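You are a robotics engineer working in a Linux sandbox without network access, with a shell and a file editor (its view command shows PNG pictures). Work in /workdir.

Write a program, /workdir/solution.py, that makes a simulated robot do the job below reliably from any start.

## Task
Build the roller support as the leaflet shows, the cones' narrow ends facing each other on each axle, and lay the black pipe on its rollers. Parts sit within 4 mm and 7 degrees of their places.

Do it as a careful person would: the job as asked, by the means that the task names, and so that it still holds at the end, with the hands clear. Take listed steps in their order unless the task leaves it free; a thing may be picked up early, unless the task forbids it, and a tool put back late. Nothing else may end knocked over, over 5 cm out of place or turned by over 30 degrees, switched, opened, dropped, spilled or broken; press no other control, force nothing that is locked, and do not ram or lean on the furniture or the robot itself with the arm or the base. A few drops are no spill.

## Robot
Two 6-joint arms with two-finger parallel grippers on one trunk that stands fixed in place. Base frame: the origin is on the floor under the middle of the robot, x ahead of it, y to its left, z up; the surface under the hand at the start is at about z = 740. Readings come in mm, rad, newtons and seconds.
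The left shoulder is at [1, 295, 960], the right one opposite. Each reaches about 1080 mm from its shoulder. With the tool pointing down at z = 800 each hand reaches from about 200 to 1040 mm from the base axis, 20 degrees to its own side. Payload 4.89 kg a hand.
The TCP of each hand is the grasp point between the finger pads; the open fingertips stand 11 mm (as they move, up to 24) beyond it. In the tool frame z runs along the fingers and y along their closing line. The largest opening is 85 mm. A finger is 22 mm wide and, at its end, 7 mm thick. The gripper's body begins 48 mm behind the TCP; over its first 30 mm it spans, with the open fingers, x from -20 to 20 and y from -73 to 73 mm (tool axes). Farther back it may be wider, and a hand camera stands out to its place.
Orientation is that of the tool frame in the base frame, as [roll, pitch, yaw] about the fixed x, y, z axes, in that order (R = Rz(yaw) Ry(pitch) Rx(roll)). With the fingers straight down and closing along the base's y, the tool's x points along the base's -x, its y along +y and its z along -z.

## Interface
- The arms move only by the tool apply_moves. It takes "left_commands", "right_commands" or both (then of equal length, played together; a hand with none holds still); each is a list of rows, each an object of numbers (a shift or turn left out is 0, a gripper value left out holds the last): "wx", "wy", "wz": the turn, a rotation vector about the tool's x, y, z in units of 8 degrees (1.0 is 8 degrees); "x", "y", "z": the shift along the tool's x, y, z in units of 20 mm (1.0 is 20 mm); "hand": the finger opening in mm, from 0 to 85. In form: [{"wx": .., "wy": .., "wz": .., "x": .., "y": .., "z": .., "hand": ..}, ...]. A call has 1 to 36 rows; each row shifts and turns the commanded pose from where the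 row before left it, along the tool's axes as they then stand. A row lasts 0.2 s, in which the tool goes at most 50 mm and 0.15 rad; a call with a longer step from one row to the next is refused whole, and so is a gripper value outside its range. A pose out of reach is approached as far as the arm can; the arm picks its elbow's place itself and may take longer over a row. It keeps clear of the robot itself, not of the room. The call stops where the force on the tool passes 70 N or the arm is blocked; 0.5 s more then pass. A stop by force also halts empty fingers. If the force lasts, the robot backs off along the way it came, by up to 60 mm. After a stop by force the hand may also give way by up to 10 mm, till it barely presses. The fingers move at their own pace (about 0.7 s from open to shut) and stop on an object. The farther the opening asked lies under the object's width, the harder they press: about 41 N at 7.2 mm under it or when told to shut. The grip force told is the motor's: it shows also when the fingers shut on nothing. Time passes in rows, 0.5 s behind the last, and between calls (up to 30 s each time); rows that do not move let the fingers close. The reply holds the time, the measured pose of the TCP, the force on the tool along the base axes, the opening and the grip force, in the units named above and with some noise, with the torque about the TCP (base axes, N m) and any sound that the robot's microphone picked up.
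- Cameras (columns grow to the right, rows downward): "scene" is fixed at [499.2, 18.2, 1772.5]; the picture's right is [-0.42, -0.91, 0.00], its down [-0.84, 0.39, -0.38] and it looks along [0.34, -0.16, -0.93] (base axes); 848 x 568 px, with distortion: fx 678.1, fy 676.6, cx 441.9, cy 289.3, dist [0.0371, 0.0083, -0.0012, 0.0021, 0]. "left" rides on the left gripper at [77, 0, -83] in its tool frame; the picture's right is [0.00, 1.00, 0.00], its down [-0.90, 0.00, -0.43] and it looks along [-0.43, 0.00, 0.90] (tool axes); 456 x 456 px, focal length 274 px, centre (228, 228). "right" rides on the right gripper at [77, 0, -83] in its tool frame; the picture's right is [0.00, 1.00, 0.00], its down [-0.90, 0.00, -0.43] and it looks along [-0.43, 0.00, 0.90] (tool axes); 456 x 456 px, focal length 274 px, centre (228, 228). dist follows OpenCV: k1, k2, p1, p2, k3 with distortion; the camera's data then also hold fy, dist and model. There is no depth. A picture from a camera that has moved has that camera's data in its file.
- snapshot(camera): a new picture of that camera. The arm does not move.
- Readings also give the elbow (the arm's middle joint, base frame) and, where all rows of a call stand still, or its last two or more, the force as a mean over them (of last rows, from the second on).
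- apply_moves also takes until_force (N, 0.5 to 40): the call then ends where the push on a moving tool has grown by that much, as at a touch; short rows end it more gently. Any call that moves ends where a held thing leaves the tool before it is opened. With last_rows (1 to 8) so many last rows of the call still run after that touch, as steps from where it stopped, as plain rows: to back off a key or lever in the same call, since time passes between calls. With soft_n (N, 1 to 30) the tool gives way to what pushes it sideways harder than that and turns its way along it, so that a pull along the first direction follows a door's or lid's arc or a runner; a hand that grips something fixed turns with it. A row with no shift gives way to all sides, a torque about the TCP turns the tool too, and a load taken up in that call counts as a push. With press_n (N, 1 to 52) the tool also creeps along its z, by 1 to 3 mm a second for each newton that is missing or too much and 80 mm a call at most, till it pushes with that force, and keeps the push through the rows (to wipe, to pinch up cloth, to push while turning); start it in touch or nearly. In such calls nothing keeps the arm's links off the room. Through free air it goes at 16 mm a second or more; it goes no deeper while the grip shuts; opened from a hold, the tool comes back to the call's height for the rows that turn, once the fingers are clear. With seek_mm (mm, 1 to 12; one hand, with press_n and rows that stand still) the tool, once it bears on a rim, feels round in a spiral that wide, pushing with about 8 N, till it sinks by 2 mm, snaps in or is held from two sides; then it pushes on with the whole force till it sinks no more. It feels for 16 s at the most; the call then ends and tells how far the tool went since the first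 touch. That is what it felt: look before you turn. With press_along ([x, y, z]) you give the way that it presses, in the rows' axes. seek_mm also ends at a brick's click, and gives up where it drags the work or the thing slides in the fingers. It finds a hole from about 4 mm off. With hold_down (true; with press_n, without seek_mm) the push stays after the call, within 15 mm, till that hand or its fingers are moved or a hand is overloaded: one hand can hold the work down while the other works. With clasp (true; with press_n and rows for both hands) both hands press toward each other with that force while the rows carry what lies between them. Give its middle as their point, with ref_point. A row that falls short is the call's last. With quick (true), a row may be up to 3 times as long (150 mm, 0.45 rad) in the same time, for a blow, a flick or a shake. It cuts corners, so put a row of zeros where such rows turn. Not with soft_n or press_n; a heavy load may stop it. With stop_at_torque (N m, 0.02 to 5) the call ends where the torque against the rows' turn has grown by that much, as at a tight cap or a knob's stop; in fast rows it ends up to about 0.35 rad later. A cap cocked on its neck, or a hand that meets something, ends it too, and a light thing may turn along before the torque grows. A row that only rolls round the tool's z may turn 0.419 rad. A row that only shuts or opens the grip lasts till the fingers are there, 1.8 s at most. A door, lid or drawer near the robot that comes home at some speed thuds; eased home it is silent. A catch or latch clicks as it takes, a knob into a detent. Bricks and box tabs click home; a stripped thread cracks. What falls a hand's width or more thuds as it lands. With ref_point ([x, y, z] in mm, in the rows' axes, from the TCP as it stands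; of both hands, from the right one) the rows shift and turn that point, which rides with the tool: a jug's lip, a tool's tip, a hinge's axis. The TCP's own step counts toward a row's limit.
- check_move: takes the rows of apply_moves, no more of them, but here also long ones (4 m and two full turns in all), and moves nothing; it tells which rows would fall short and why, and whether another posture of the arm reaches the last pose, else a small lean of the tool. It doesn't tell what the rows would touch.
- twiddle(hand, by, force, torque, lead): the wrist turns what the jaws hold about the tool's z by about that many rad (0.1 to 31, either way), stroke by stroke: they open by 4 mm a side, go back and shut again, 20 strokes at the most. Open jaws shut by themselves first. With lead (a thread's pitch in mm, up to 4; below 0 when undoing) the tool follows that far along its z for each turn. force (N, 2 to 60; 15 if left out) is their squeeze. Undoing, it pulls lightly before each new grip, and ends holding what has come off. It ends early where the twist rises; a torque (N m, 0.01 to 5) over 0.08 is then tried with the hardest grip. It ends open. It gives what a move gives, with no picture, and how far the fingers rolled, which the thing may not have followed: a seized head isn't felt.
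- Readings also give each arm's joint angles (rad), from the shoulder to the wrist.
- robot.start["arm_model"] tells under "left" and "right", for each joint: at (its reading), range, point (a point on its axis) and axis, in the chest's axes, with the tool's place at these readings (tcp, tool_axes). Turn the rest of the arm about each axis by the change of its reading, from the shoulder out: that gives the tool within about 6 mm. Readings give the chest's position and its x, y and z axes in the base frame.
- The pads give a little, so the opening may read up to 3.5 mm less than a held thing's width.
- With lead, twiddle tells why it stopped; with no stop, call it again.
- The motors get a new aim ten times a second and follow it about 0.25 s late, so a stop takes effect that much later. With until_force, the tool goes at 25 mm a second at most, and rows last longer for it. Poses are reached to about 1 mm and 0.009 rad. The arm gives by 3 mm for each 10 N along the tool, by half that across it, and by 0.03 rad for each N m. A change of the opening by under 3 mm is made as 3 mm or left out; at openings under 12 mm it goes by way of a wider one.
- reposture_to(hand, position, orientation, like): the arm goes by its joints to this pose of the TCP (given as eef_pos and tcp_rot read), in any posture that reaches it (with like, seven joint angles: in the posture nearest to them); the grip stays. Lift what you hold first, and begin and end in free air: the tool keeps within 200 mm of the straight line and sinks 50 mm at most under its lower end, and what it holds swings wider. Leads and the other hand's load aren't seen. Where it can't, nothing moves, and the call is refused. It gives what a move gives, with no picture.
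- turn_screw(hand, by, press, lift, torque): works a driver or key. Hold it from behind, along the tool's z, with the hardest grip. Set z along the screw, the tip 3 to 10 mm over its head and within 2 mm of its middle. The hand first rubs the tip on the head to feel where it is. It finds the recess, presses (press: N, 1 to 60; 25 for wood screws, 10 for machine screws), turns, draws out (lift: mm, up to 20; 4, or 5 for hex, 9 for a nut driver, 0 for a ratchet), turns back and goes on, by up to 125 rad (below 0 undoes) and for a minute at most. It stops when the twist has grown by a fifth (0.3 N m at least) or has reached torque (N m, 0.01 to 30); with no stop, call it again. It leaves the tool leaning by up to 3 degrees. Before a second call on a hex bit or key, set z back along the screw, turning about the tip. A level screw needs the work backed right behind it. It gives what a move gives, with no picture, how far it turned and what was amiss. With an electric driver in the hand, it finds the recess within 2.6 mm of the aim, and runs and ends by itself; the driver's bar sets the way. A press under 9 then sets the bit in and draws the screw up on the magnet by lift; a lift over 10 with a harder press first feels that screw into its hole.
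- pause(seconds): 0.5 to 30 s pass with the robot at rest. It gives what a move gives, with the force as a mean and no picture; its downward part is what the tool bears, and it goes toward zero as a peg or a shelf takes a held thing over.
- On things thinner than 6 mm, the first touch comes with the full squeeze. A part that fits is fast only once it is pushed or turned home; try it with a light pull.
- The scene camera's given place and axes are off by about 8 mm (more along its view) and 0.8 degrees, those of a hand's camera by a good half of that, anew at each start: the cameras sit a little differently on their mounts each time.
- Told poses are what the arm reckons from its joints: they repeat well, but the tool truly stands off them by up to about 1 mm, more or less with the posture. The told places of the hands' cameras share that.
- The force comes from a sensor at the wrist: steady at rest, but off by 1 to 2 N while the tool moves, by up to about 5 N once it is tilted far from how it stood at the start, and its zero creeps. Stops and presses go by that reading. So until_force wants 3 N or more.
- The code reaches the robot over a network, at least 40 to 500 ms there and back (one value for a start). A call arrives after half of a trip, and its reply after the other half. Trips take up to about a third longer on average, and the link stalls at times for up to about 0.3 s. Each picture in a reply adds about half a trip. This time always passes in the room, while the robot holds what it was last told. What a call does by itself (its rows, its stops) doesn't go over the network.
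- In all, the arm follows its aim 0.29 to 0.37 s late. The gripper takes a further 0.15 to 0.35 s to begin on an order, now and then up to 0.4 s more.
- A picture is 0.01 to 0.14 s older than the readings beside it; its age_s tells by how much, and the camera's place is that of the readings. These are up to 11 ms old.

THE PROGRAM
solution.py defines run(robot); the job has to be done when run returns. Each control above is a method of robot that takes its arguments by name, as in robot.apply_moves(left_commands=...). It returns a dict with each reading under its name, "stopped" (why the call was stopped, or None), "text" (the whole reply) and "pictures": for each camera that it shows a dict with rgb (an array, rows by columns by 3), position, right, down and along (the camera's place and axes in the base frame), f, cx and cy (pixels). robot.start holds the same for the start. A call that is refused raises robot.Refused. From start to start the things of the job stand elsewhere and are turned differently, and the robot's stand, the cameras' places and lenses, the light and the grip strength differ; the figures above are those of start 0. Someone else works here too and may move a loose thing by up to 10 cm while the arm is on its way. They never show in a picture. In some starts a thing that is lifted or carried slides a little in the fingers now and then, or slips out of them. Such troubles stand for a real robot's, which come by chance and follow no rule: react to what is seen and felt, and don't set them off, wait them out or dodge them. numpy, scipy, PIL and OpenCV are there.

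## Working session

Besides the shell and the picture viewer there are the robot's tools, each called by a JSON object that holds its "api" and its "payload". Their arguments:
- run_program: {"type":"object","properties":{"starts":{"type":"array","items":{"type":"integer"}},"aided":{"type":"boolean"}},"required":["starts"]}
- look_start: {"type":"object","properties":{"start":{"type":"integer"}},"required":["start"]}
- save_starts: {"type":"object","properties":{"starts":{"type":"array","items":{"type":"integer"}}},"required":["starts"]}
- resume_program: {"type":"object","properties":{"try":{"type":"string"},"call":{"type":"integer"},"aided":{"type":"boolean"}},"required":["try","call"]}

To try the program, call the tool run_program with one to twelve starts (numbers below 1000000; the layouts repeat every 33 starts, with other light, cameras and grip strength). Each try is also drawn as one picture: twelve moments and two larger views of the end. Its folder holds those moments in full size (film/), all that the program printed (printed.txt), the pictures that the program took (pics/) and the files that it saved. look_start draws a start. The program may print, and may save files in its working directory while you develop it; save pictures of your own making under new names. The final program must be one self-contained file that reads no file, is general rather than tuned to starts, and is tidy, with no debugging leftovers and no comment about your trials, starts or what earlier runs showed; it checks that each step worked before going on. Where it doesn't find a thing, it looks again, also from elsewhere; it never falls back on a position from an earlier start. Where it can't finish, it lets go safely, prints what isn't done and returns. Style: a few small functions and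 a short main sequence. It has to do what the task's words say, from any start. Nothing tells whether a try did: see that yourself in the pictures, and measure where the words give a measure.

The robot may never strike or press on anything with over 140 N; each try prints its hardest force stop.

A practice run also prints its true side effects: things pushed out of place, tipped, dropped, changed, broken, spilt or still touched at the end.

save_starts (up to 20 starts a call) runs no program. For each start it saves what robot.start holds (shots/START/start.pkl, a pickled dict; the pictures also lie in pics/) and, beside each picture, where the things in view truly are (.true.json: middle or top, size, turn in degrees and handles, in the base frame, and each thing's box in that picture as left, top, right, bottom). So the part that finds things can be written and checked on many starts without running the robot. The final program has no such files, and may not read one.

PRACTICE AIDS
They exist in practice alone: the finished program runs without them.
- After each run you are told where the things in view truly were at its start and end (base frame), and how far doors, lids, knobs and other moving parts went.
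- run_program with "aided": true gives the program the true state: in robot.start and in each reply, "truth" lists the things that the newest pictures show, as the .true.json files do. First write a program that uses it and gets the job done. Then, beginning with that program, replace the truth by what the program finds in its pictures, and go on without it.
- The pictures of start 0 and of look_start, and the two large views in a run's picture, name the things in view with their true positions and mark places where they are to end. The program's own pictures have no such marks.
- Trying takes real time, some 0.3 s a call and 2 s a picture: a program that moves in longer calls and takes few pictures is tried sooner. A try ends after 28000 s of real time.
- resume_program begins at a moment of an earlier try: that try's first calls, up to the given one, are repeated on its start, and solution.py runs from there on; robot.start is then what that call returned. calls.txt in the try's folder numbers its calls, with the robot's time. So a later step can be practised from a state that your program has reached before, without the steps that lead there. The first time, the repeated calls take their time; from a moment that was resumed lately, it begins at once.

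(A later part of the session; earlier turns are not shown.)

View /workdir/w/leaf.png

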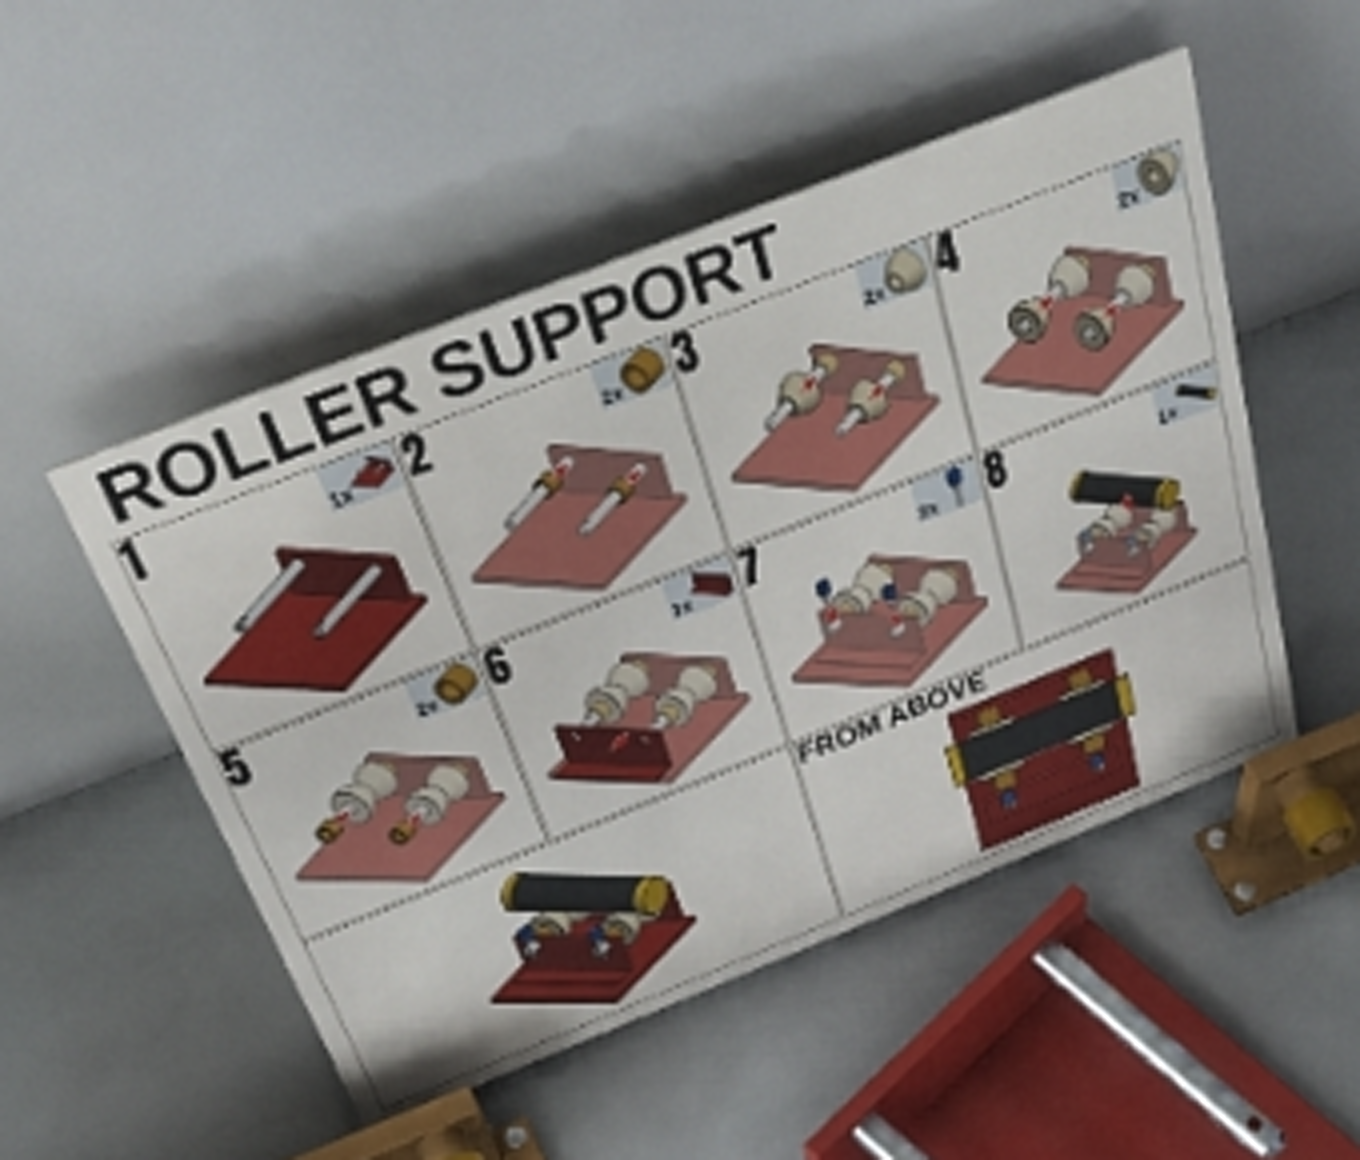

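View /workdir/w/m0.png

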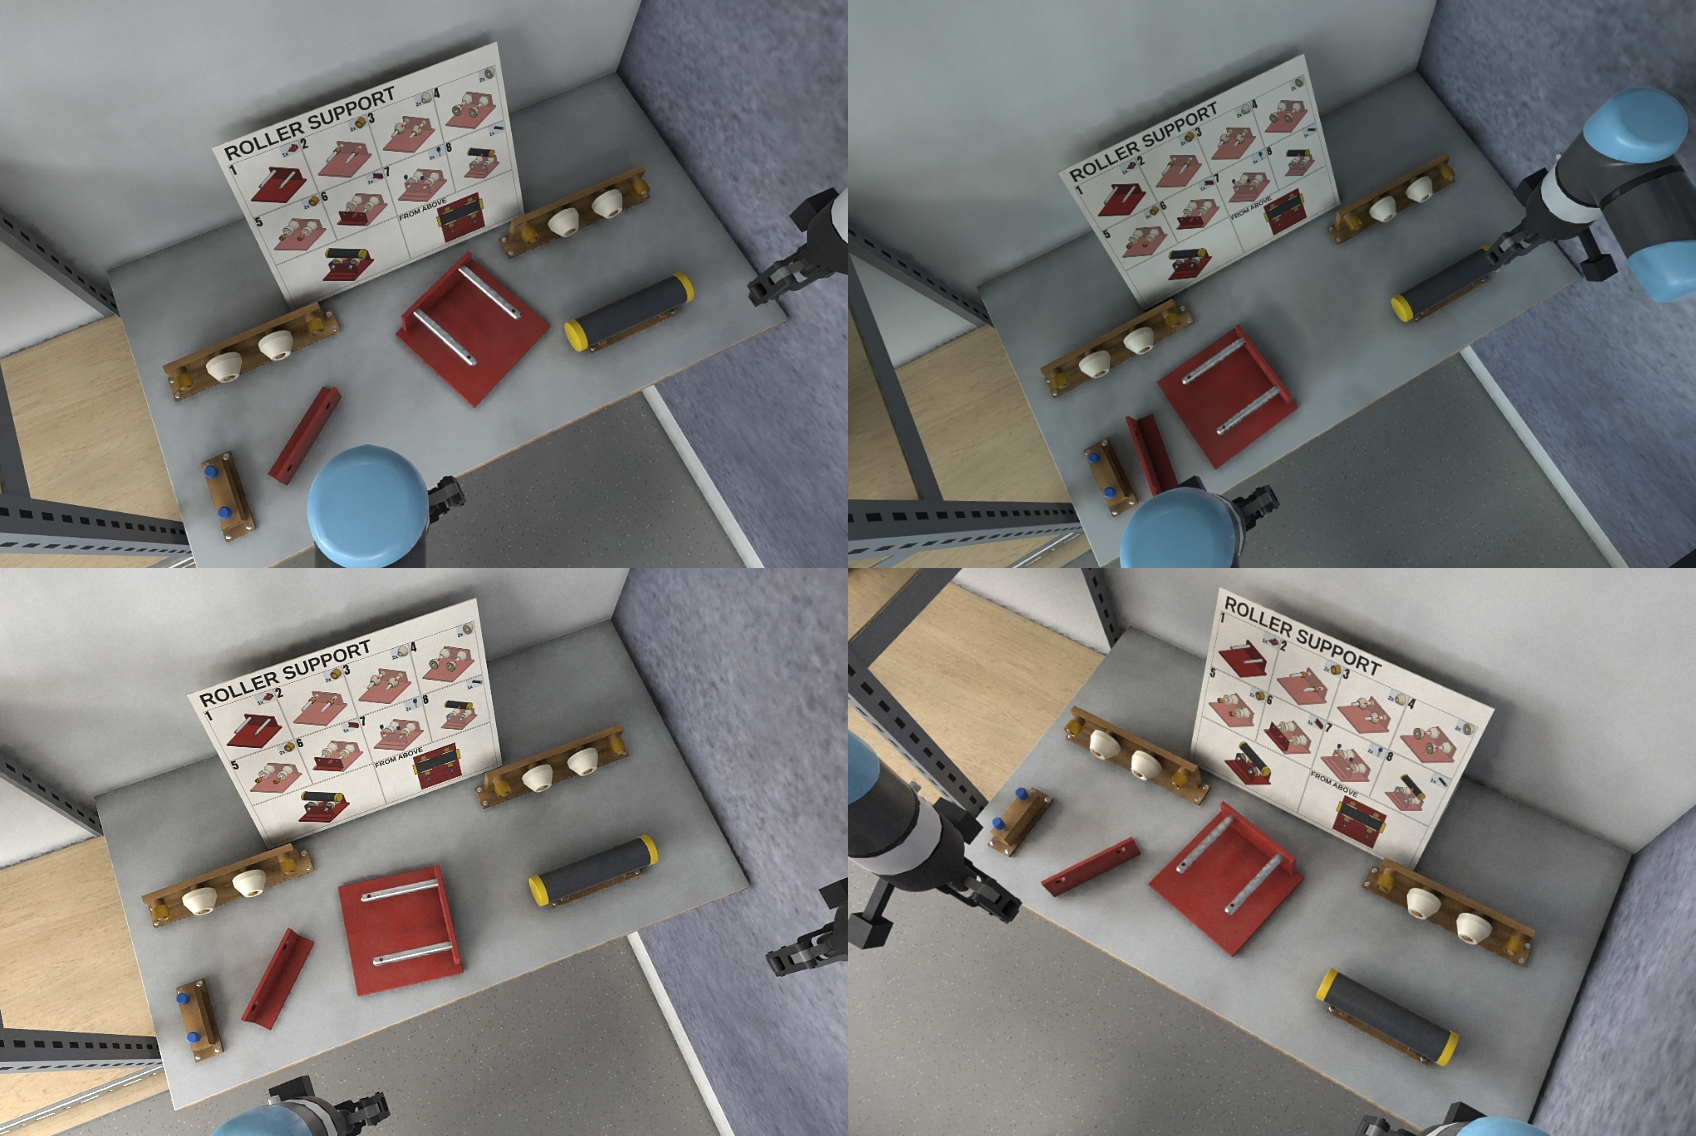

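View /workdir/w/m1.png

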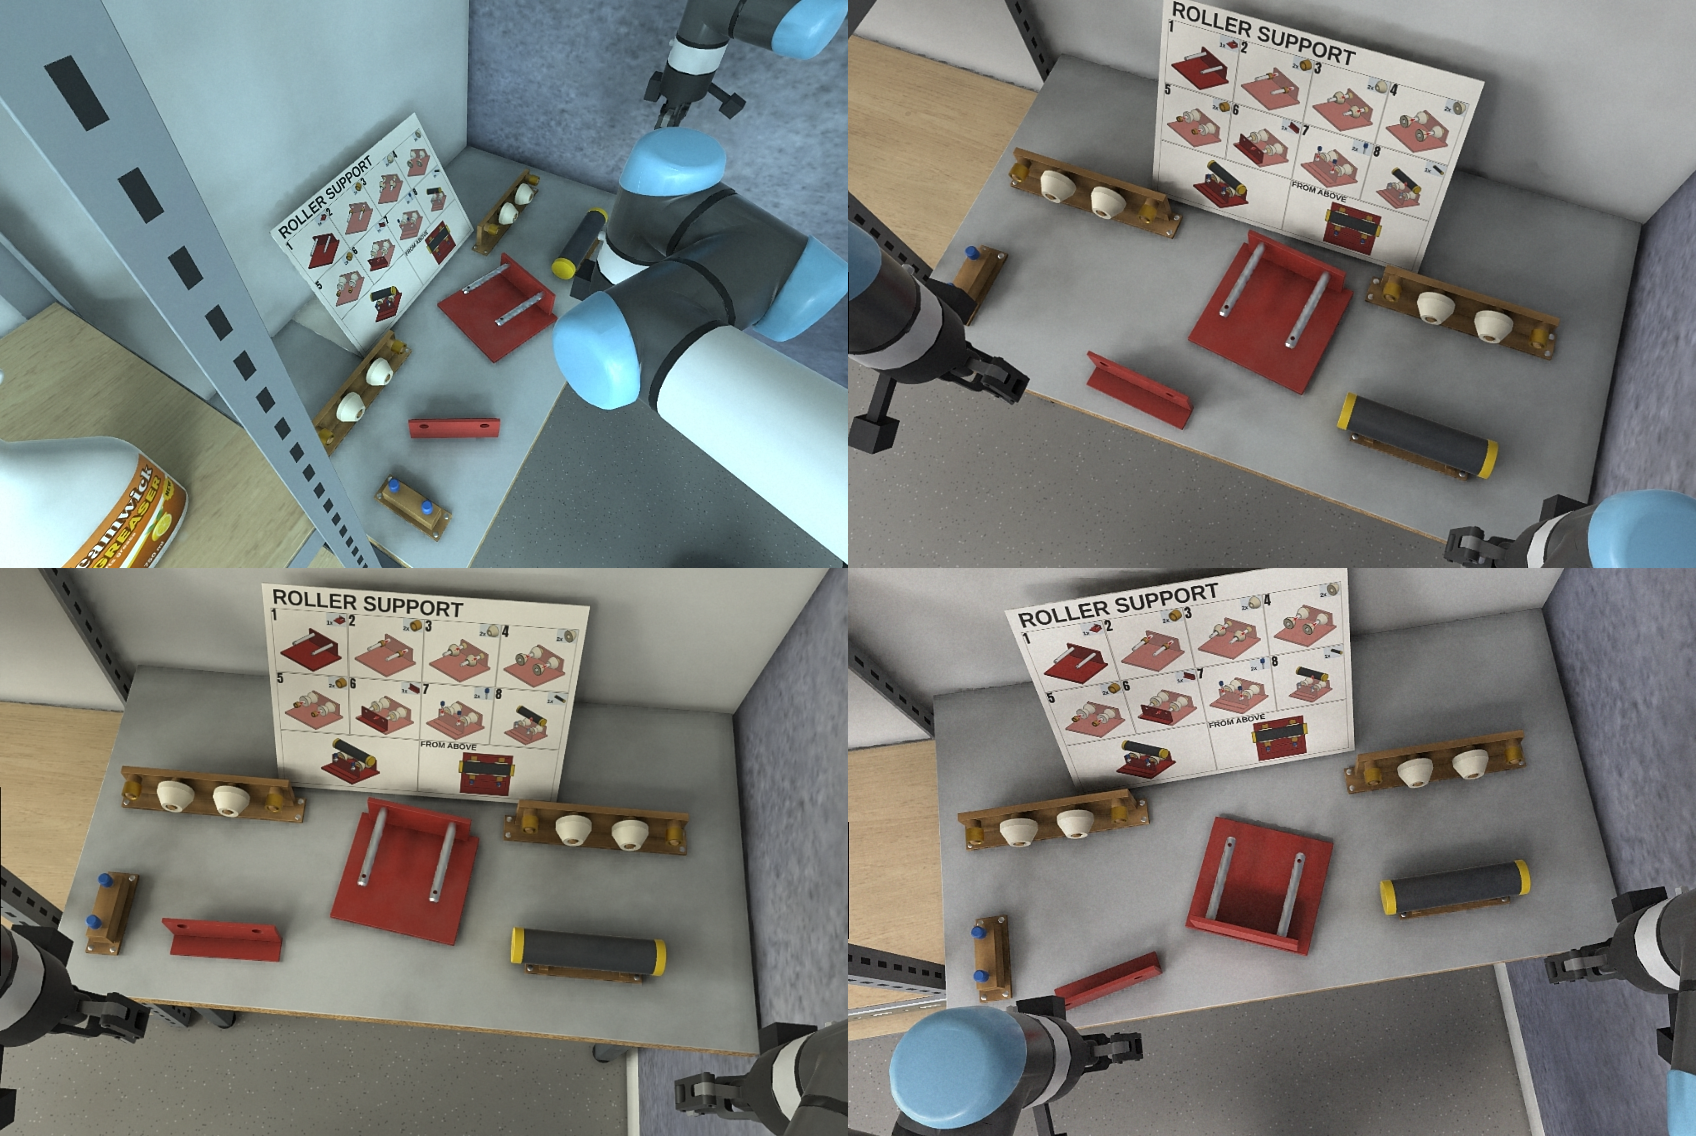

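View /workdir/w/m2.png

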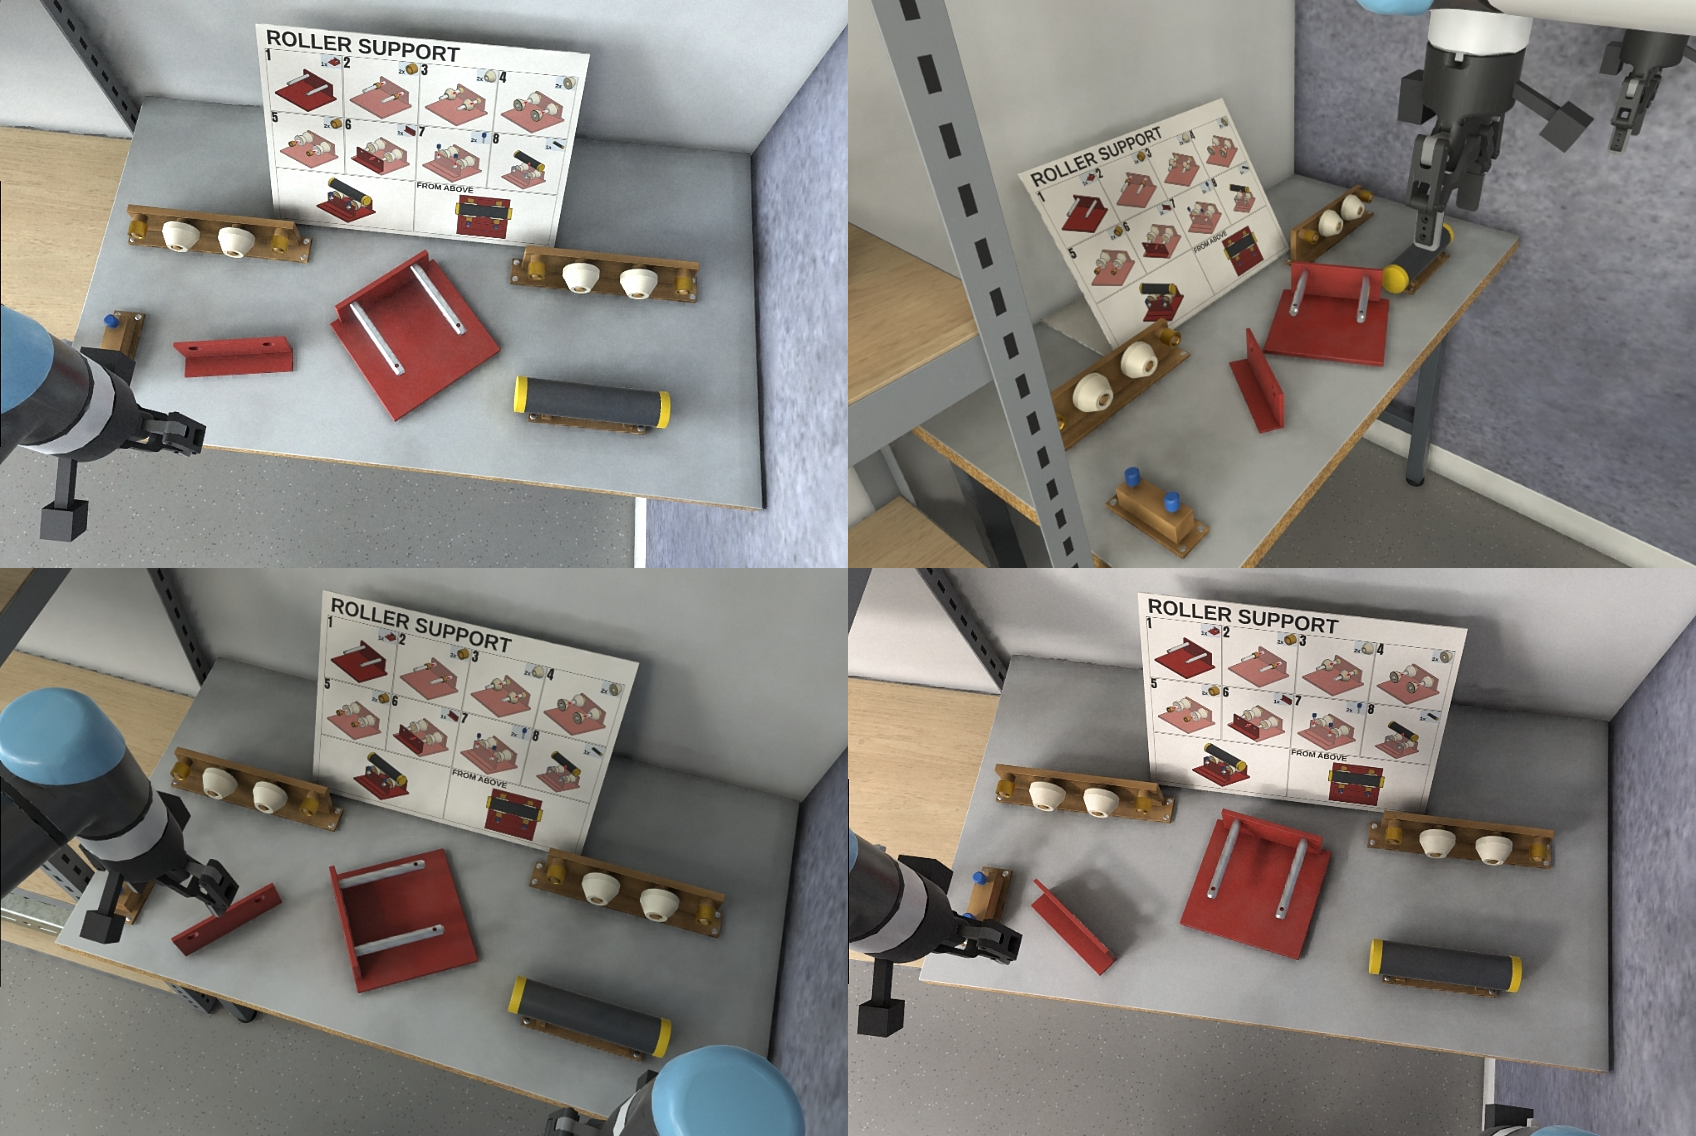

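{"api": "save_starts", "payload": {"starts": [12,13,14,15,16,17,18,19,20,21,22,23,24,25,26,27,28,29,30,31]}}

```text
shots/12: start.pkl, pics/000_scene.true.json, pics/000_right.true.json, pics/000_left.true.json
shots/13: start.pkl, pics/000_scene.true.json, pics/000_right.true.json, pics/000_left.true.json
shots/14: start.pkl, pics/000_scene.true.json, pics/000_right.true.json, pics/000_left.true.json
shots/15: start.pkl, pics/000_scene.true.json, pics/000_right.true.json, pics/000_left.true.json
shots/16: start.pkl, pics/000_scene.true.json, pics/000_right.true.json, pics/000_left.true.json
shots/17: start.pkl, pics/000_scene.true.json, pics/000_right.true.json, pics/000_left.true.json
shots/18: start.pkl, pics/000_scene.true.json, pics/000_right.true.json, pics/000_left.true.json
shots/19: start.pkl, pics/000_scene.true.json, pics/000_right.true.json, pics/000_left.true.json
shots/20: start.pkl, pics/000_scene.true.json, pics/000_right.true.json, pics/000_left.true.json
shots/21: start.pkl, pics/000_scene.true.json, pics/000_right.true.json, pics/000_left.true.json
shots/22: start.pkl, pics/000_scene.true.json, pics/000_right.true.json, pics/000_left.true.json
shots/23: start.pkl, pics/000_scene.true.json, pics/000_right.true.json, pics/000_left.true.json
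shots/24: start.pkl, pics/000_scene.true.json, pics/000_right.true.json, pics/000_left.true.json
shots/25: start.pkl, pics/000_scene.true.json, pics/000_right.true.json, pics/000_left.true.json
shots/26: start.pkl, pics/000_scene.true.json, pics/000_right.true.json, pics/000_left.true.json
shots/27: start.pkl, pics/000_scene.true.json, pics/000_right.true.json, pics/000_left.true.json
shots/28: start.pkl, pics/000_scene.true.json, pics/000_right.true.json, pics/000_left.true.json
shots/29: start.pkl, pics/000_scene.true.json, pics/000_right.true.json, pics/000_left.true.json
shots/30: start.pkl, pics/000_scene.true.json, pics/000_right.true.json, pics/000_left.true.json
shots/31: start.pkl, pics/000_scene.true.json, pics/000_right.true.json, pics/000_left.true.json
```

{"api": "save_starts", "payload": {"starts": [32,33,34,66]}}

```text
shots/32: start.pkl, pics/000_scene.true.json, pics/000_right.true.json, pics/000_left.true.json
shots/33: start.pkl, pics/000_scene.true.json, pics/000_right.true.json, pics/000_left.true.json
shots/34: start.pkl, pics/000_scene.true.json, pics/000_right.true.json, pics/000_left.true.json
shots/66: start.pkl, pics/000_scene.true.json, pics/000_right.true.json, pics/000_left.true.json
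```

```bash
cd /workdir; python3 -c "
import json,pickle,numpy as np
for i in list(range(35))+[66]:
    d=json.load(open(f'shots/{i}/pics/000_scene.true.json'))
    s=pickle.load(open(f'shots/{i}/start.pkl','rb'))
    T={}
    for t in d['things']: T.setdefault(t['name'],[]).append(t)
    f=lambda n:[(t['centre'],t['yaw']) for t in T.get(n,[])][:1]
    print(i,'chair',f('roller chair'),'cheek',f('front cheek'),'pipe',f('heating pipe'),len(d['things']),s['left_eef_pos'],s['right_eef_pos'],np.round(s['pictures']['scene']['position']))
print(s['pictures']['scene'].keys(),s['pictures']['left'].keys())
"
```

```text
0 chair [([796.0, -180.0, 774.0], -68.0)] cheek [([755.0, 119.0, 769.0], 126.0)] pipe [([716.0, -410.0, 770.0], -180.0)] 13 [559.6, 37.1, 1030.8] [611.4, -484.8, 1039.5] [ 499.   18. 1772.]
1 chair [([740.0, 23.0, 774.0], -174.0)] cheek [([705.0, 172.0, 769.0], -6.0)] pipe [([716.0, -410.0, 770.0], -180.0)] 13 [550.4, 104.6, 1049.0] [659.1, -424.1, 1020.2] [ 528.   36. 1795.]
2 chair [([791.0, -138.0, 774.0], 171.0)] cheek [([780.0, 61.0, 769.0], -45.0)] pipe [([765.0, -460.0, 770.0], -180.0)] 13 [560.3, 8.9, 1045.2] [547.2, -557.0, 1078.0] [ 576. -145. 1815.]
3 chair [([790.0, -149.0, 774.0], -102.0)] cheek [([711.0, 51.0, 769.0], 148.0)] pipe [([715.0, -460.0, 770.0], -180.0)] 13 [560.5, 0.8, 1062.5] [546.1, -541.1, 1050.4] [ 503. -423. 1760.]
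4 chair [([790.0, -158.0, 774.0], 159.0)] cheek [([732.0, 103.0, 769.0], 32.0)] pipe [([715.0, -410.0, 770.0], -180.0)] 13 [560.3, 15.7, 1018.1] [628.7, -459.1, 1016.3] [ 522.  434. 1580.]
5 chair [([817.0, -172.0, 774.0], -97.0)] cheek [([647.0, -41.0, 769.0], -96.0)] pipe [([716.0, -410.0, 770.0], -180.0)] 13 [558.5, 46.3, 1024.7] [557.8, -506.1, 1030.4] [ 464. -325. 1755.]
6 chair [([861.0, -204.0, 774.0], -98.0)] cheek [([736.0, 33.0, 769.0], -89.0)] pipe [([765.0, -460.0, 770.0], -180.0)] 13 [558.2, 50.3, 1076.8] [544.1, -552.3, 1038.3] [ 450. -269. 1772.]
7 chair [([766.0, -140.0, 774.0], 68.0)] cheek [([662.0, 92.0, 769.0], 102.0)] pipe [([716.0, -410.0, 770.0], -180.0)] 13 [556.6, 65.2, 1021.7] [566.5, -478.4, 1045.5] [ 524. -155. 1811.]
8 chair [([787.0, -212.0, 774.0], -49.0)] cheek [([724.0, 30.0, 769.0], -80.0)] pipe [([716.0, -460.0, 770.0], -180.0)] 13 [560.7, 12.6, 1070.3] [417.5, -448.3, 1051.6] [ 461. -289. 1820.]
9 chair [([802.0, -170.0, 774.0], -155.0)] cheek [([805.0, 22.0, 769.0], 144.0)] pipe [([766.0, -410.0, 770.0], -180.0)] 13 [559.2, 36.1, 1094.0] [501.5, -461.3, 1029.8] [ 372.  560. 1369.]
10 chair [([782.0, -133.0, 774.0], 33.0)] cheek [([709.0, 101.0, 769.0], 140.0)] pipe [([716.0, -410.0, 770.0], -180.0)] 13 [639.9, 53.1, 1015.8] [516.0, -441.7, 1034.6] [ 417. -319. 1756.]
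11 chair [([800.0, -135.0, 774.0], -100.0)] cheek [([701.0, 118.0, 769.0], -126.0)] pipe [([716.0, -410.0, 770.0], -180.0)] 13 [605.5, 116.9, 1083.1] [471.0, -413.6, 1018.4] [ 493. -230. 1810.]
12 chair [([783.0, -166.0, 774.0], -175.0)] cheek [([779.0, 74.0, 769.0], 74.0)] pipe [([716.0, -410.0, 770.0], -180.0)] 13 [560.5, 16.0, 1094.5] [498.8, -355.3, 1058.1] [ 524. -393. 1774.]
13 chair [([747.0, -48.0, 774.0], 20.0)] cheek [([677.0, 174.0, 769.0], 76.0)] pipe [([716.0, -360.0, 770.0], -180.0)] 13 [557.2, 61.8, 1065.6] [564.7, -418.5, 1003.9] [ 516.   18. 1807.]
14 chair [([792.0, -137.0, 774.0], 167.0)] cheek [([751.0, 71.0, 769.0], -7.0)] pipe [([715.0, -410.0, 770.0], -180.0)] 13 [559.6, 33.0, 1035.1] [630.5, -496.7, 1063.6] [ 358.  491. 1932.]
15 chair [([763.0, -116.0, 774.0], -154.0)] cheek [([749.0, 89.0, 769.0], 53.0)] pipe [([716.0, -360.0, 770.0], -180.0)] 13 [554.2, 83.1, 1086.2] [426.2, -364.3, 1041.7] [ 506. -229. 1820.]
16 chair [([768.0, -150.0, 774.0], -112.0)] cheek [([717.0, 107.0, 769.0], 116.0)] pipe [([716.0, -410.0, 770.0], -180.0)] 13 [550.3, 105.9, 1024.6] [498.1, -463.1, 1026.1] [ 440.  578. 1395.]
17 chair [([781.0, -160.0, 774.0], -152.0)] cheek [([692.0, 109.0, 769.0], -133.0)] pipe [([716.0, -460.0, 770.0], -180.0)] 13 [560.7, 4.0, 1025.2] [443.4, -468.1, 996.1] [ 496. -442. 1786.]
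18 chair [([784.0, -225.0, 774.0], 87.0)] cheek [([717.0, 23.0, 769.0], 96.0)] pipe [([716.0, -460.0, 770.0], -180.0)] 13 [558.2, 46.3, 1052.7] [426.3, -451.8, 1051.8] [ 351. -528. 2107.]
19 chair [([816.0, -175.0, 774.0], -94.0)] cheek [([720.0, 73.0, 769.0], -122.0)] pipe [([716.0, -410.0, 770.0], -180.0)] 13 [554.5, 78.7, 1054.8] [571.8, -489.6, 1012.4] [ 523. -348. 1770.]
20 chair [([789.0, -194.0, 774.0], -81.0)] cheek [([1013.0, 122.0, 769.0], 67.0)] pipe [([716.0, -460.0, 770.0], -180.0)] 13 [454.3, 486.5, 1010.9] [482.0, -458.2, 1060.1] [ 396. -569. 1792.]
21 chair [([797.0, -209.0, 774.0], -115.0)] cheek [([774.0, -12.0, 769.0], 26.0)] pipe [([765.0, -460.0, 770.0], -180.0)] 13 [560.4, -7.6, 1069.0] [571.4, -552.4, 1044.8] [ 404.  477. 1403.]
22 chair [([829.0, -191.0, 774.0], -178.0)] cheek [([742.0, -10.0, 769.0], -88.0)] pipe [([766.0, -460.0, 770.0], -180.0)] 13 [555.8, 73.9, 1043.6] [478.2, -396.4, 1014.4] [ 470. -380. 1787.]
23 chair [([727.0, -141.0, 774.0], 90.0)] cheek [([774.0, 148.0, 769.0], -95.0)] pipe [([715.0, -360.0, 770.0], -180.0)] 13 [547.7, 120.6, 1095.2] [575.1, -364.1, 1090.9] [ -10.  755. 1533.]
24 chair [([869.0, -166.0, 774.0], 10.0)] cheek [([757.0, 117.0, 769.0], 174.0)] pipe [([765.0, -460.0, 770.0], -180.0)] 13 [558.9, 40.0, 1097.6] [622.4, -486.7, 1050.2] [ 584. -333. 1799.]
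25 chair [([748.0, -242.0, 774.0], -103.0)] cheek [([798.0, 87.0, 769.0], 90.0)] pipe [([715.0, -510.0, 770.0], -180.0)] 13 [560.4, -17.4, 1074.5] [525.8, -548.2, 1051.1] [ 450. -339. 1780.]
26 chair [([831.0, -121.0, 774.0], -2.0)] cheek [([672.0, -142.0, 769.0], 72.0)] pipe [([716.0, -360.0, 770.0], -180.0)] 13 [581.7, 162.4, 997.5] [508.6, -402.6, 1097.9] [ 510. -320. 1774.]
27 chair [([753.0, -175.0, 774.0], 29.0)] cheek [([730.0, 53.0, 769.0], 78.0)] pipe [([716.0, -410.0, 770.0], -180.0)] 14 [654.4, 114.5, 995.3] [491.9, -406.8, 1033.5] [ 350. -504. 1672.]
28 chair [([842.0, -171.0, 774.0], -164.0)] cheek [([818.0, 38.0, 769.0], -97.0)] pipe [([766.0, -460.0, 770.0], -180.0)] 13 [642.0, 74.0, 1004.3] [541.9, -446.8, 1056.9] [ 526. -459. 1760.]
29 chair [([771.0, -185.0, 774.0], 29.0)] cheek [([713.0, 14.0, 769.0], 175.0)] pipe [([716.0, -460.0, 770.0], -180.0)] 13 [473.7, -13.2, 1098.6] [604.2, -479.2, 1045.9] [ 475. -214. 1808.]
30 chair [([828.0, -170.0, 774.0], -12.0)] cheek [([755.0, 79.0, 769.0], 114.0)] pipe [([765.0, -460.0, 770.0], -180.0)] 13 [560.1, 23.5, 1069.6] [549.7, -570.7, 1055.0] [ 496. -421. 1759.]
31 chair [([804.0, -217.0, 774.0], -98.0)] cheek [([732.0, 39.0, 769.0], -78.0)] pipe [([716.0, -460.0, 770.0], -180.0)] 13 [560.5, -7.4, 1080.4] [472.2, -401.2, 988.6] [ 456. -397. 1779.]
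32 chair [([798.0, -172.0, 774.0], -8.0)] cheek [([681.0, 17.0, 769.0], -96.0)] pipe [([716.0, -410.0, 770.0], -180.0)] 13 [557.6, 53.4, 1069.5] [412.9, -378.9, 1076.8] [ 497.  -44. 1829.]
33 chair [([796.0, -180.0, 774.0], -68.0)] cheek [([755.0, 119.0, 769.0], 126.0)] pipe [([716.0, -410.0, 770.0], -180.0)] 13 [560.7, 10.1, 1017.5] [502.4, -483.7, 1046.9] [ 341.  533. 1390.]
34 chair [([740.0, 23.0, 774.0], -174.0)] cheek [([705.0, 172.0, 769.0], -6.0)] pipe [([716.0, -410.0, 770.0], -180.0)] 13 [549.3, 107.9, 1081.0] [536.3, -430.1, 995.2] [ 461. -196. 1794.]
66 chair [([796.0, -180.0, 774.0], -68.0)] cheek [([755.0, 119.0, 769.0], 126.0)] pipe [([716.0, -410.0, 770.0], -180.0)] 13 [551.7, 96.4, 1037.9] [564.0, -423.8, 1017.8] [ 182.  517. 1125.]
dict_keys(['position', 'right', 'down', 'along', 'f', 'cx', 'cy', 'fy', 'dist', 'model', 'age_s', 'rgb']) dict_keys(['position', 'right', 'down', 'along', 'f', 'cx', 'cy', 'age_s', 'rgb'])
```

```bash
cd /workdir; python3 -c "
import cv2, numpy as np
ids=list(range(12,35))+[66]
ims=[cv2.resize(cv2.imread(f'shots/{i}/pics/000_scene.png'),(480,320),interpolation=cv2.INTER_AREA) for i in ids]
for i,m in zip(ids,ims): cv2.putText(m,str(i),(5,25),0,0.9,(0,255,255),2)
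for k in range(2):
    a=ims[12*k:12*k+12]
    cv2.imwrite(f'w/m{k}.png',np.vstack([np.hstack(a[4*j:4*j+4]) for j in range(3)]))
"; python3 -c "
import json
for c in ['scene','left','right']:
  d=json.load(open('/workdir/shots/27/pics/000_%s.true.json'%c))
  print([(t['name'],t['centre'],t['size']) for t in d['things'] if t['name'] not in ('cone roller','spacer sleeve','linch pin')])
"
```

```text
[('roller chair', [753.0, -175.0, 774.0], [180.0, 170.0, 69.0]), ('front cheek', [730.0, 53.0, 769.0], [150.0, 34.0, 59.0]), ('heating pipe', [716.0, -410.0, 770.0], [48.0, 48.0, 200.0]), ('spray bottle', [821.0, 480.0, 1232.0], [111.0, 58.0, 270.0])]
[('roller chair', [753.0, -175.0, 774.0], [180.0, 170.0, 69.0]), ('front cheek', [730.0, 53.0, 769.0], [150.0, 34.0, 59.0]), ('heating pipe', [716.0, -410.0, 770.0], [48.0, 48.0, 200.0]), ('spray bottle', [821.0, 480.0, 1232.0], [111.0, 58.0, 270.0])]
[('roller chair', [753.0, -175.0, 774.0], [180.0, 170.0, 69.0]), ('front cheek', [730.0, 53.0, 769.0], [150.0, 34.0, 59.0]), ('heating pipe', [716.0, -410.0, 770.0], [48.0, 48.0, 200.0]), ('spray bottle', [821.0, 480.0, 1232.0], [111.0, 58.0, 270.0])]
```

View /workdir/w/m0.png

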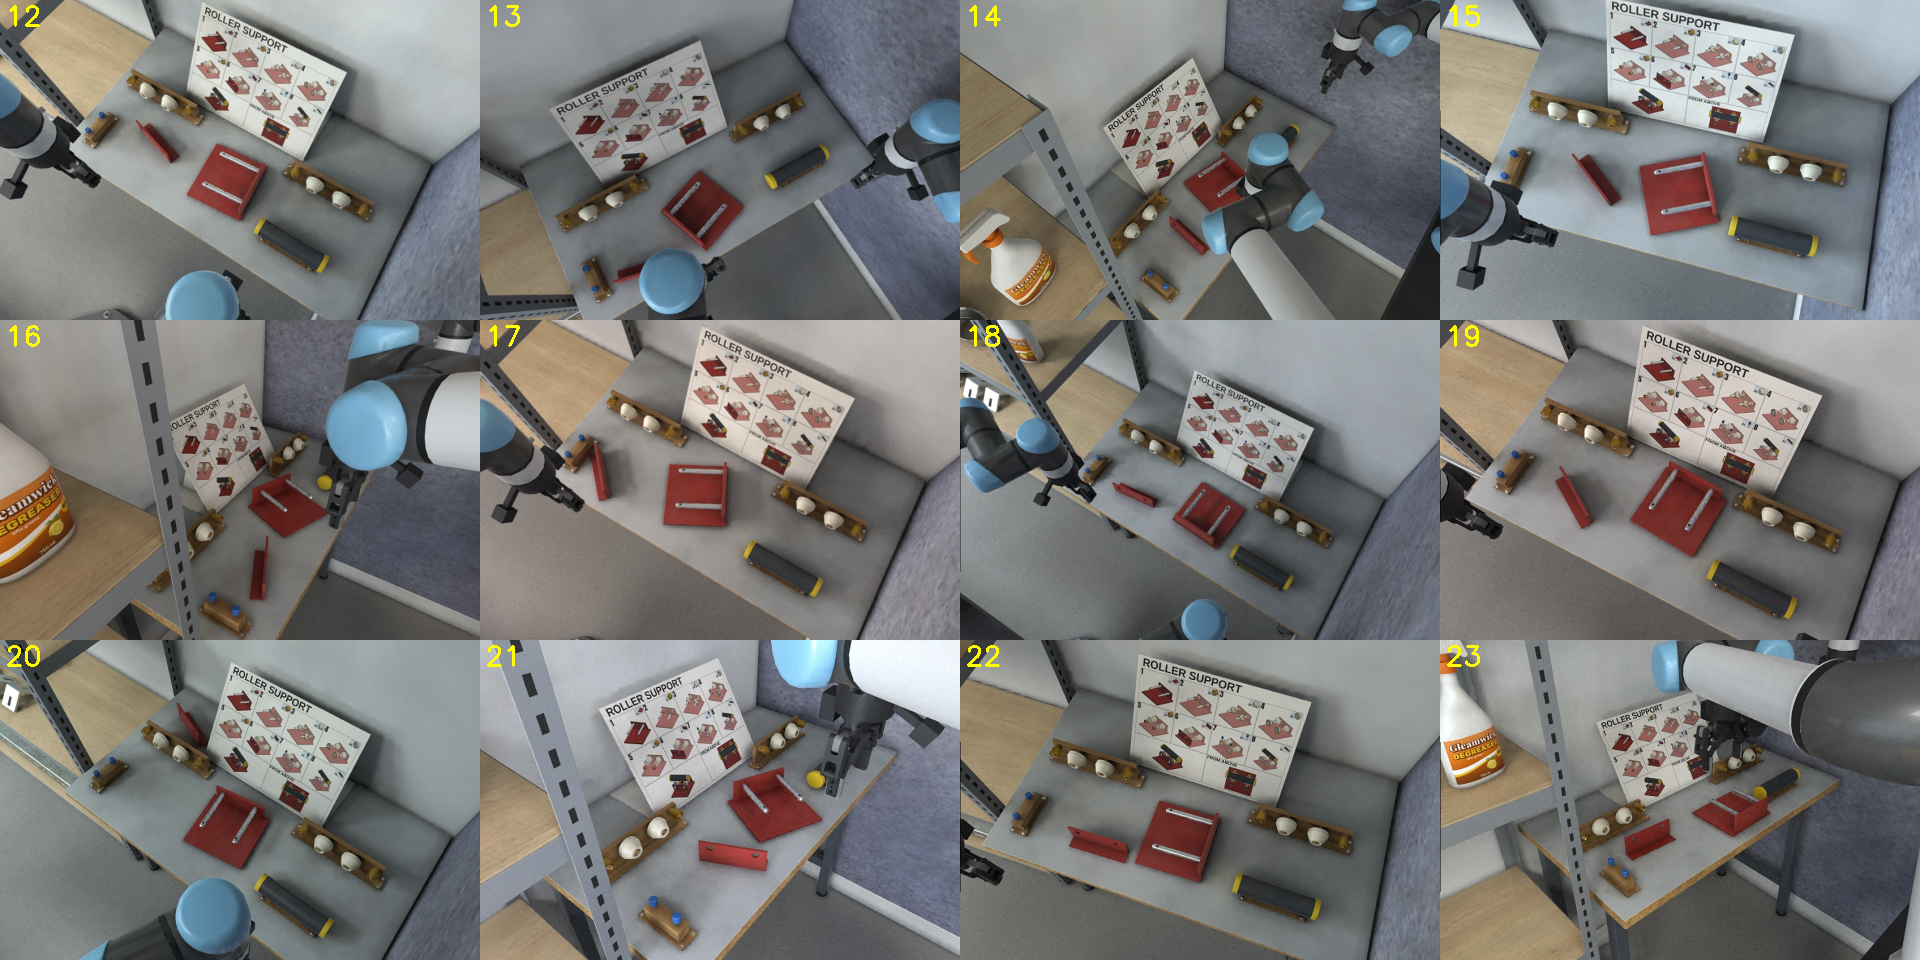

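View /workdir/w/m1.png

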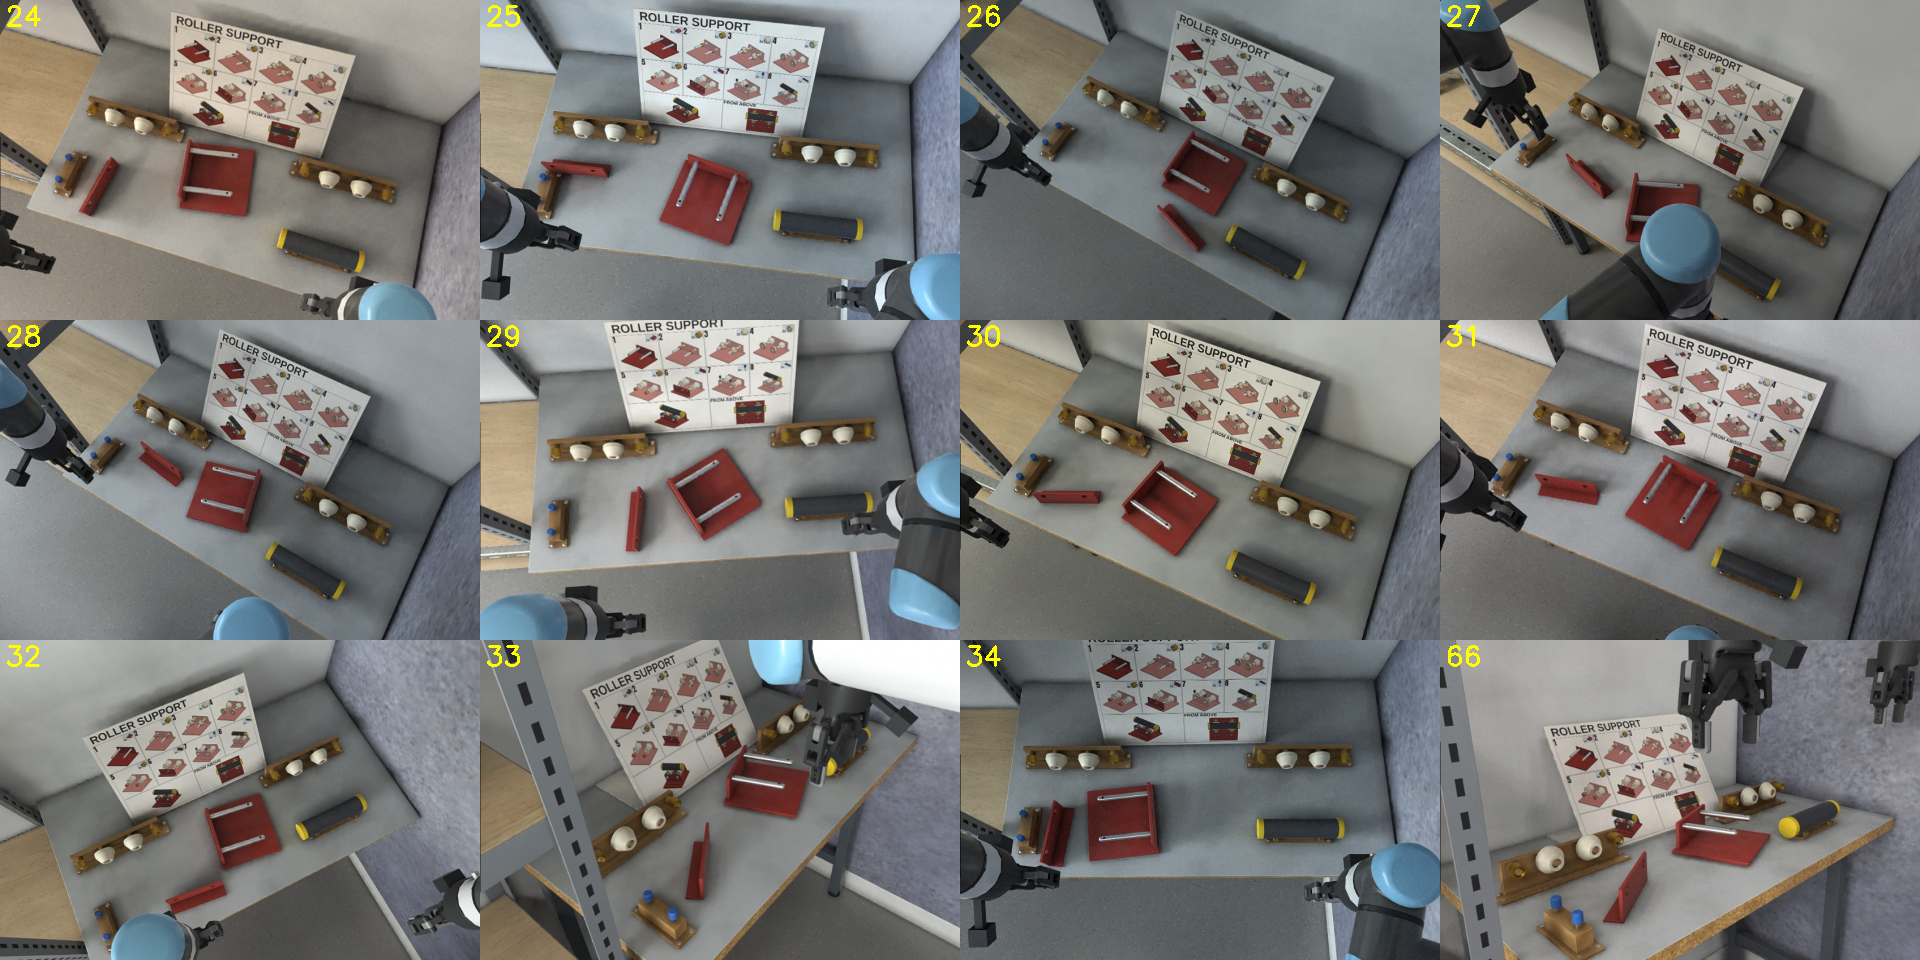

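{"api": "look_start", "payload": {"start": 20}}

```text
time_s: 0.0
left_eef_pos: [454.3, 486.5, 1010.9]
left_tcp_rot: [3.141, 0.0, -3.141]
left_force: [0.0, 0.0, 0.0]
left_ft_torque: [0.0, 0.0, 0.0]
left_grip_width: 85.2
left_grasp_force: 0.1
left_joint angles: [-0.51, -0.229, 0.0, 2.114, 1.885, 1.571, -0.51]
left_elbow: [-19.9, 367.0, 1373.9]
right_eef_pos: [482.0, -458.2, 1060.1]
right_tcp_rot: [-3.141, 0.0, -3.141]
right_force: [0.0, 0.0, 0.0]
right_ft_torque: [0.0, 0.0, 0.0]
right_grip_width: 85.2
right_grasp_force: 0.1
right_joint angles: [-0.412, -0.195, 0.0, 1.958, 1.761, 1.571, -0.412]
right_elbow: [-13.0, -379.9, 1377.1]
chest position: [0.1, 0.0, 960.0]
chest axes: [[1.0, 0.0, 0.0], [0.0, 1.0, 0.0], [0.0, 0.0, 1.0]]
pictures: runs/004_start20/pics/000_scene.png, runs/004_start20/pics/000_right.png, runs/004_start20/pics/000_left.png
```

View /workdir/runs/004_start20/pics/000_scene.png

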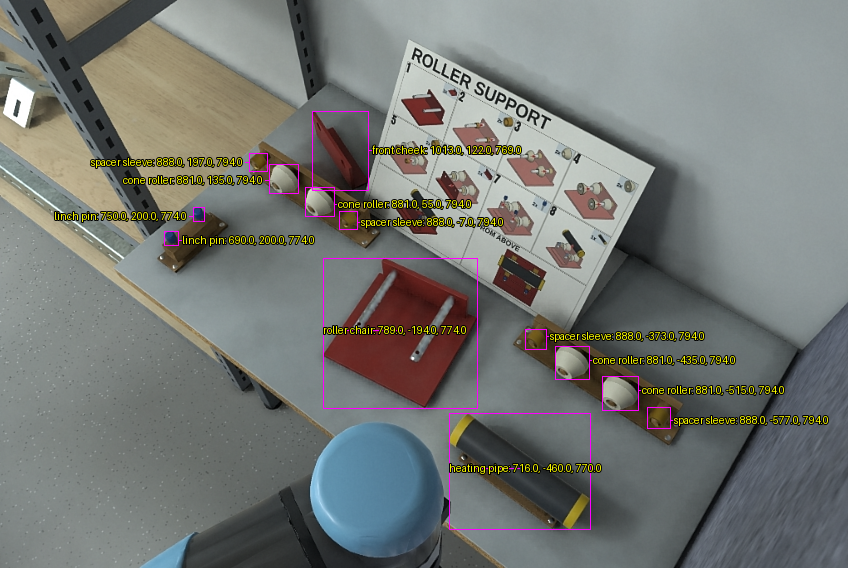

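View /workdir/runs/004_start20/pics/000_left.png

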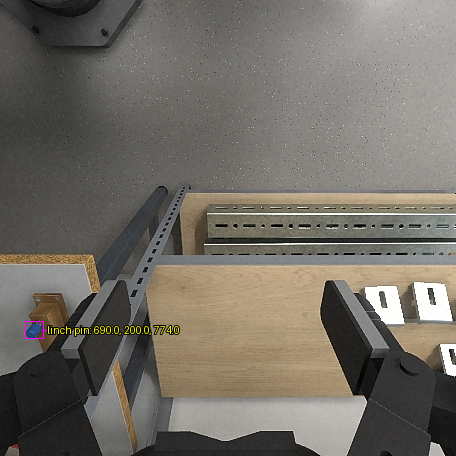

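```bash
cd /workdir; cat > w/u.py <<'EOF'
import json,pickle,numpy as np,cv2
np.set_printoptions(precision=2,suppress=True,linewidth=160)
def shot(i): return pickle.load(open(f'/workdir/shots/{i}/start.pkl','rb'))
def truth(i):
    T={}
    for t in json.load(open(f'/workdir/shots/{i}/pics/000_scene.true.json'))['things']: T.setdefault(t['name'],[]).append(t)
    return T
def off(i): return np.array(truth(i)['heating pipe'][0]['centre'])-[716,-410,770]
def KD(c): return np.array([[c['f'],0,c['cx']],[0,c.get('fy',c['f']),c['cy']],[0,0,1.]]),np.array(c.get('dist',[0]*5),float)
def Rc(c): return np.array([c['right'],c['down'],c['along']],float).T
def ray(c,uv):
    K,D=KD(c); n=cv2.undistortPoints(np.array(uv,float).reshape(-1,1,2),K,D).reshape(-1,2)
    d=np.c_[n,np.ones(len(n))]@Rc(c).T
    return d/np.linalg.norm(d,axis=1)[:,None]
def onz(c,uv,z):
    d=ray(c,uv); p=np.array(c['position'],float); return p+d*((z-p[2])/d[:,2])[:,None]
def proj(c,P):
    K,D=KD(c); Q=(np.array(P,float).reshape(-1,3)-c['position'])@Rc(c)
    uv=cv2.projectPoints(Q,np.zeros(3),np.zeros(3),K,D)[0].reshape(-1,2); uv[Q[:,2]<5]=np.nan
    return uv
def tri(obs):
    A=np.zeros((3,3));b=np.zeros(3)
    for c,uv,o in obs:
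        d=ray(c,uv)[0];M=np.eye(3)-np.outer(d,d);A+=M;b+=M@(np.array(c['position'])-o)
    return np.linalg.solve(A,b)
EOF
cd w; python3 -c "
from u import *
S=lambda i:shot(i)['pictures']['scene']
print(onz(S(0),[(109,270),(617,72),(790,322),(289,306),(524,218)],740)-off(0))
print(onz(S(2),[(97,229),(612,52),(750,320),(175,541)],740)-off(2))
print('leaf top',tri([(S(0),(212,147),off(0)),(S(3),(1220-848,588-568),off(3)),(S(9),(1018-848,173),off(9))]),tri([(S(0),(497,42),off(0)),(S(3),(1495-848,709-568),off(3)),(S(9),(1223-848,99),off(9))]))
# post: azimuth lines
def az(obs):
    A=[];b=[]
    for c,uv,o in obs:
        d=ray(c,uv)[0];n=np.array([-d[1],d[0]]);n/=np.linalg.norm(n);A.append(n);b.append(n@(np.array(c['position'])-o)[:2])
    return np.linalg.lstsq(np.array(A),np.array(b),rcond=None)[0]
print('post',az([(S(4),(238,366),off(4)),(S(9),(1010-848,330),off(9)),(S(20),(90,160),off(20)),(S(0),(90,535),off(0)),(S(2),(80,1030-568),off(2))]))
print('rear post',az([(S(20),(305,50),off(20)),(S(0),(50,258),off(0)),(S(8),(105,60),off(8))]))
ims=[cv2.imread(f'../shots/{i}/pics/000_scene.png') for i in (18,23,14,27)]
cv2.imwrite('m0.png',np.vstack([np.hstack(ims[:2]),np.hstack(ims[2:])]))
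"
```

```text
[[1146.96  323.03  740.  ]
 [1143.17 -645.67  740.  ]
 [ 595.96 -639.26  740.  ]
 [ 961.33   76.78  740.  ]
 [ 942.8  -345.02  740.  ]]
[[1118.58  291.82  740.  ]
 [1121.53 -650.32  740.  ]
 [ 591.94 -646.71  740.  ]
 [ 596.93  296.98  740.  ]]
leaf top [1104.44   72.7   994.68] [1101.5  -355.69  991.73]
post [703.28 359.33]
rear post [1140.67  365.09]
```

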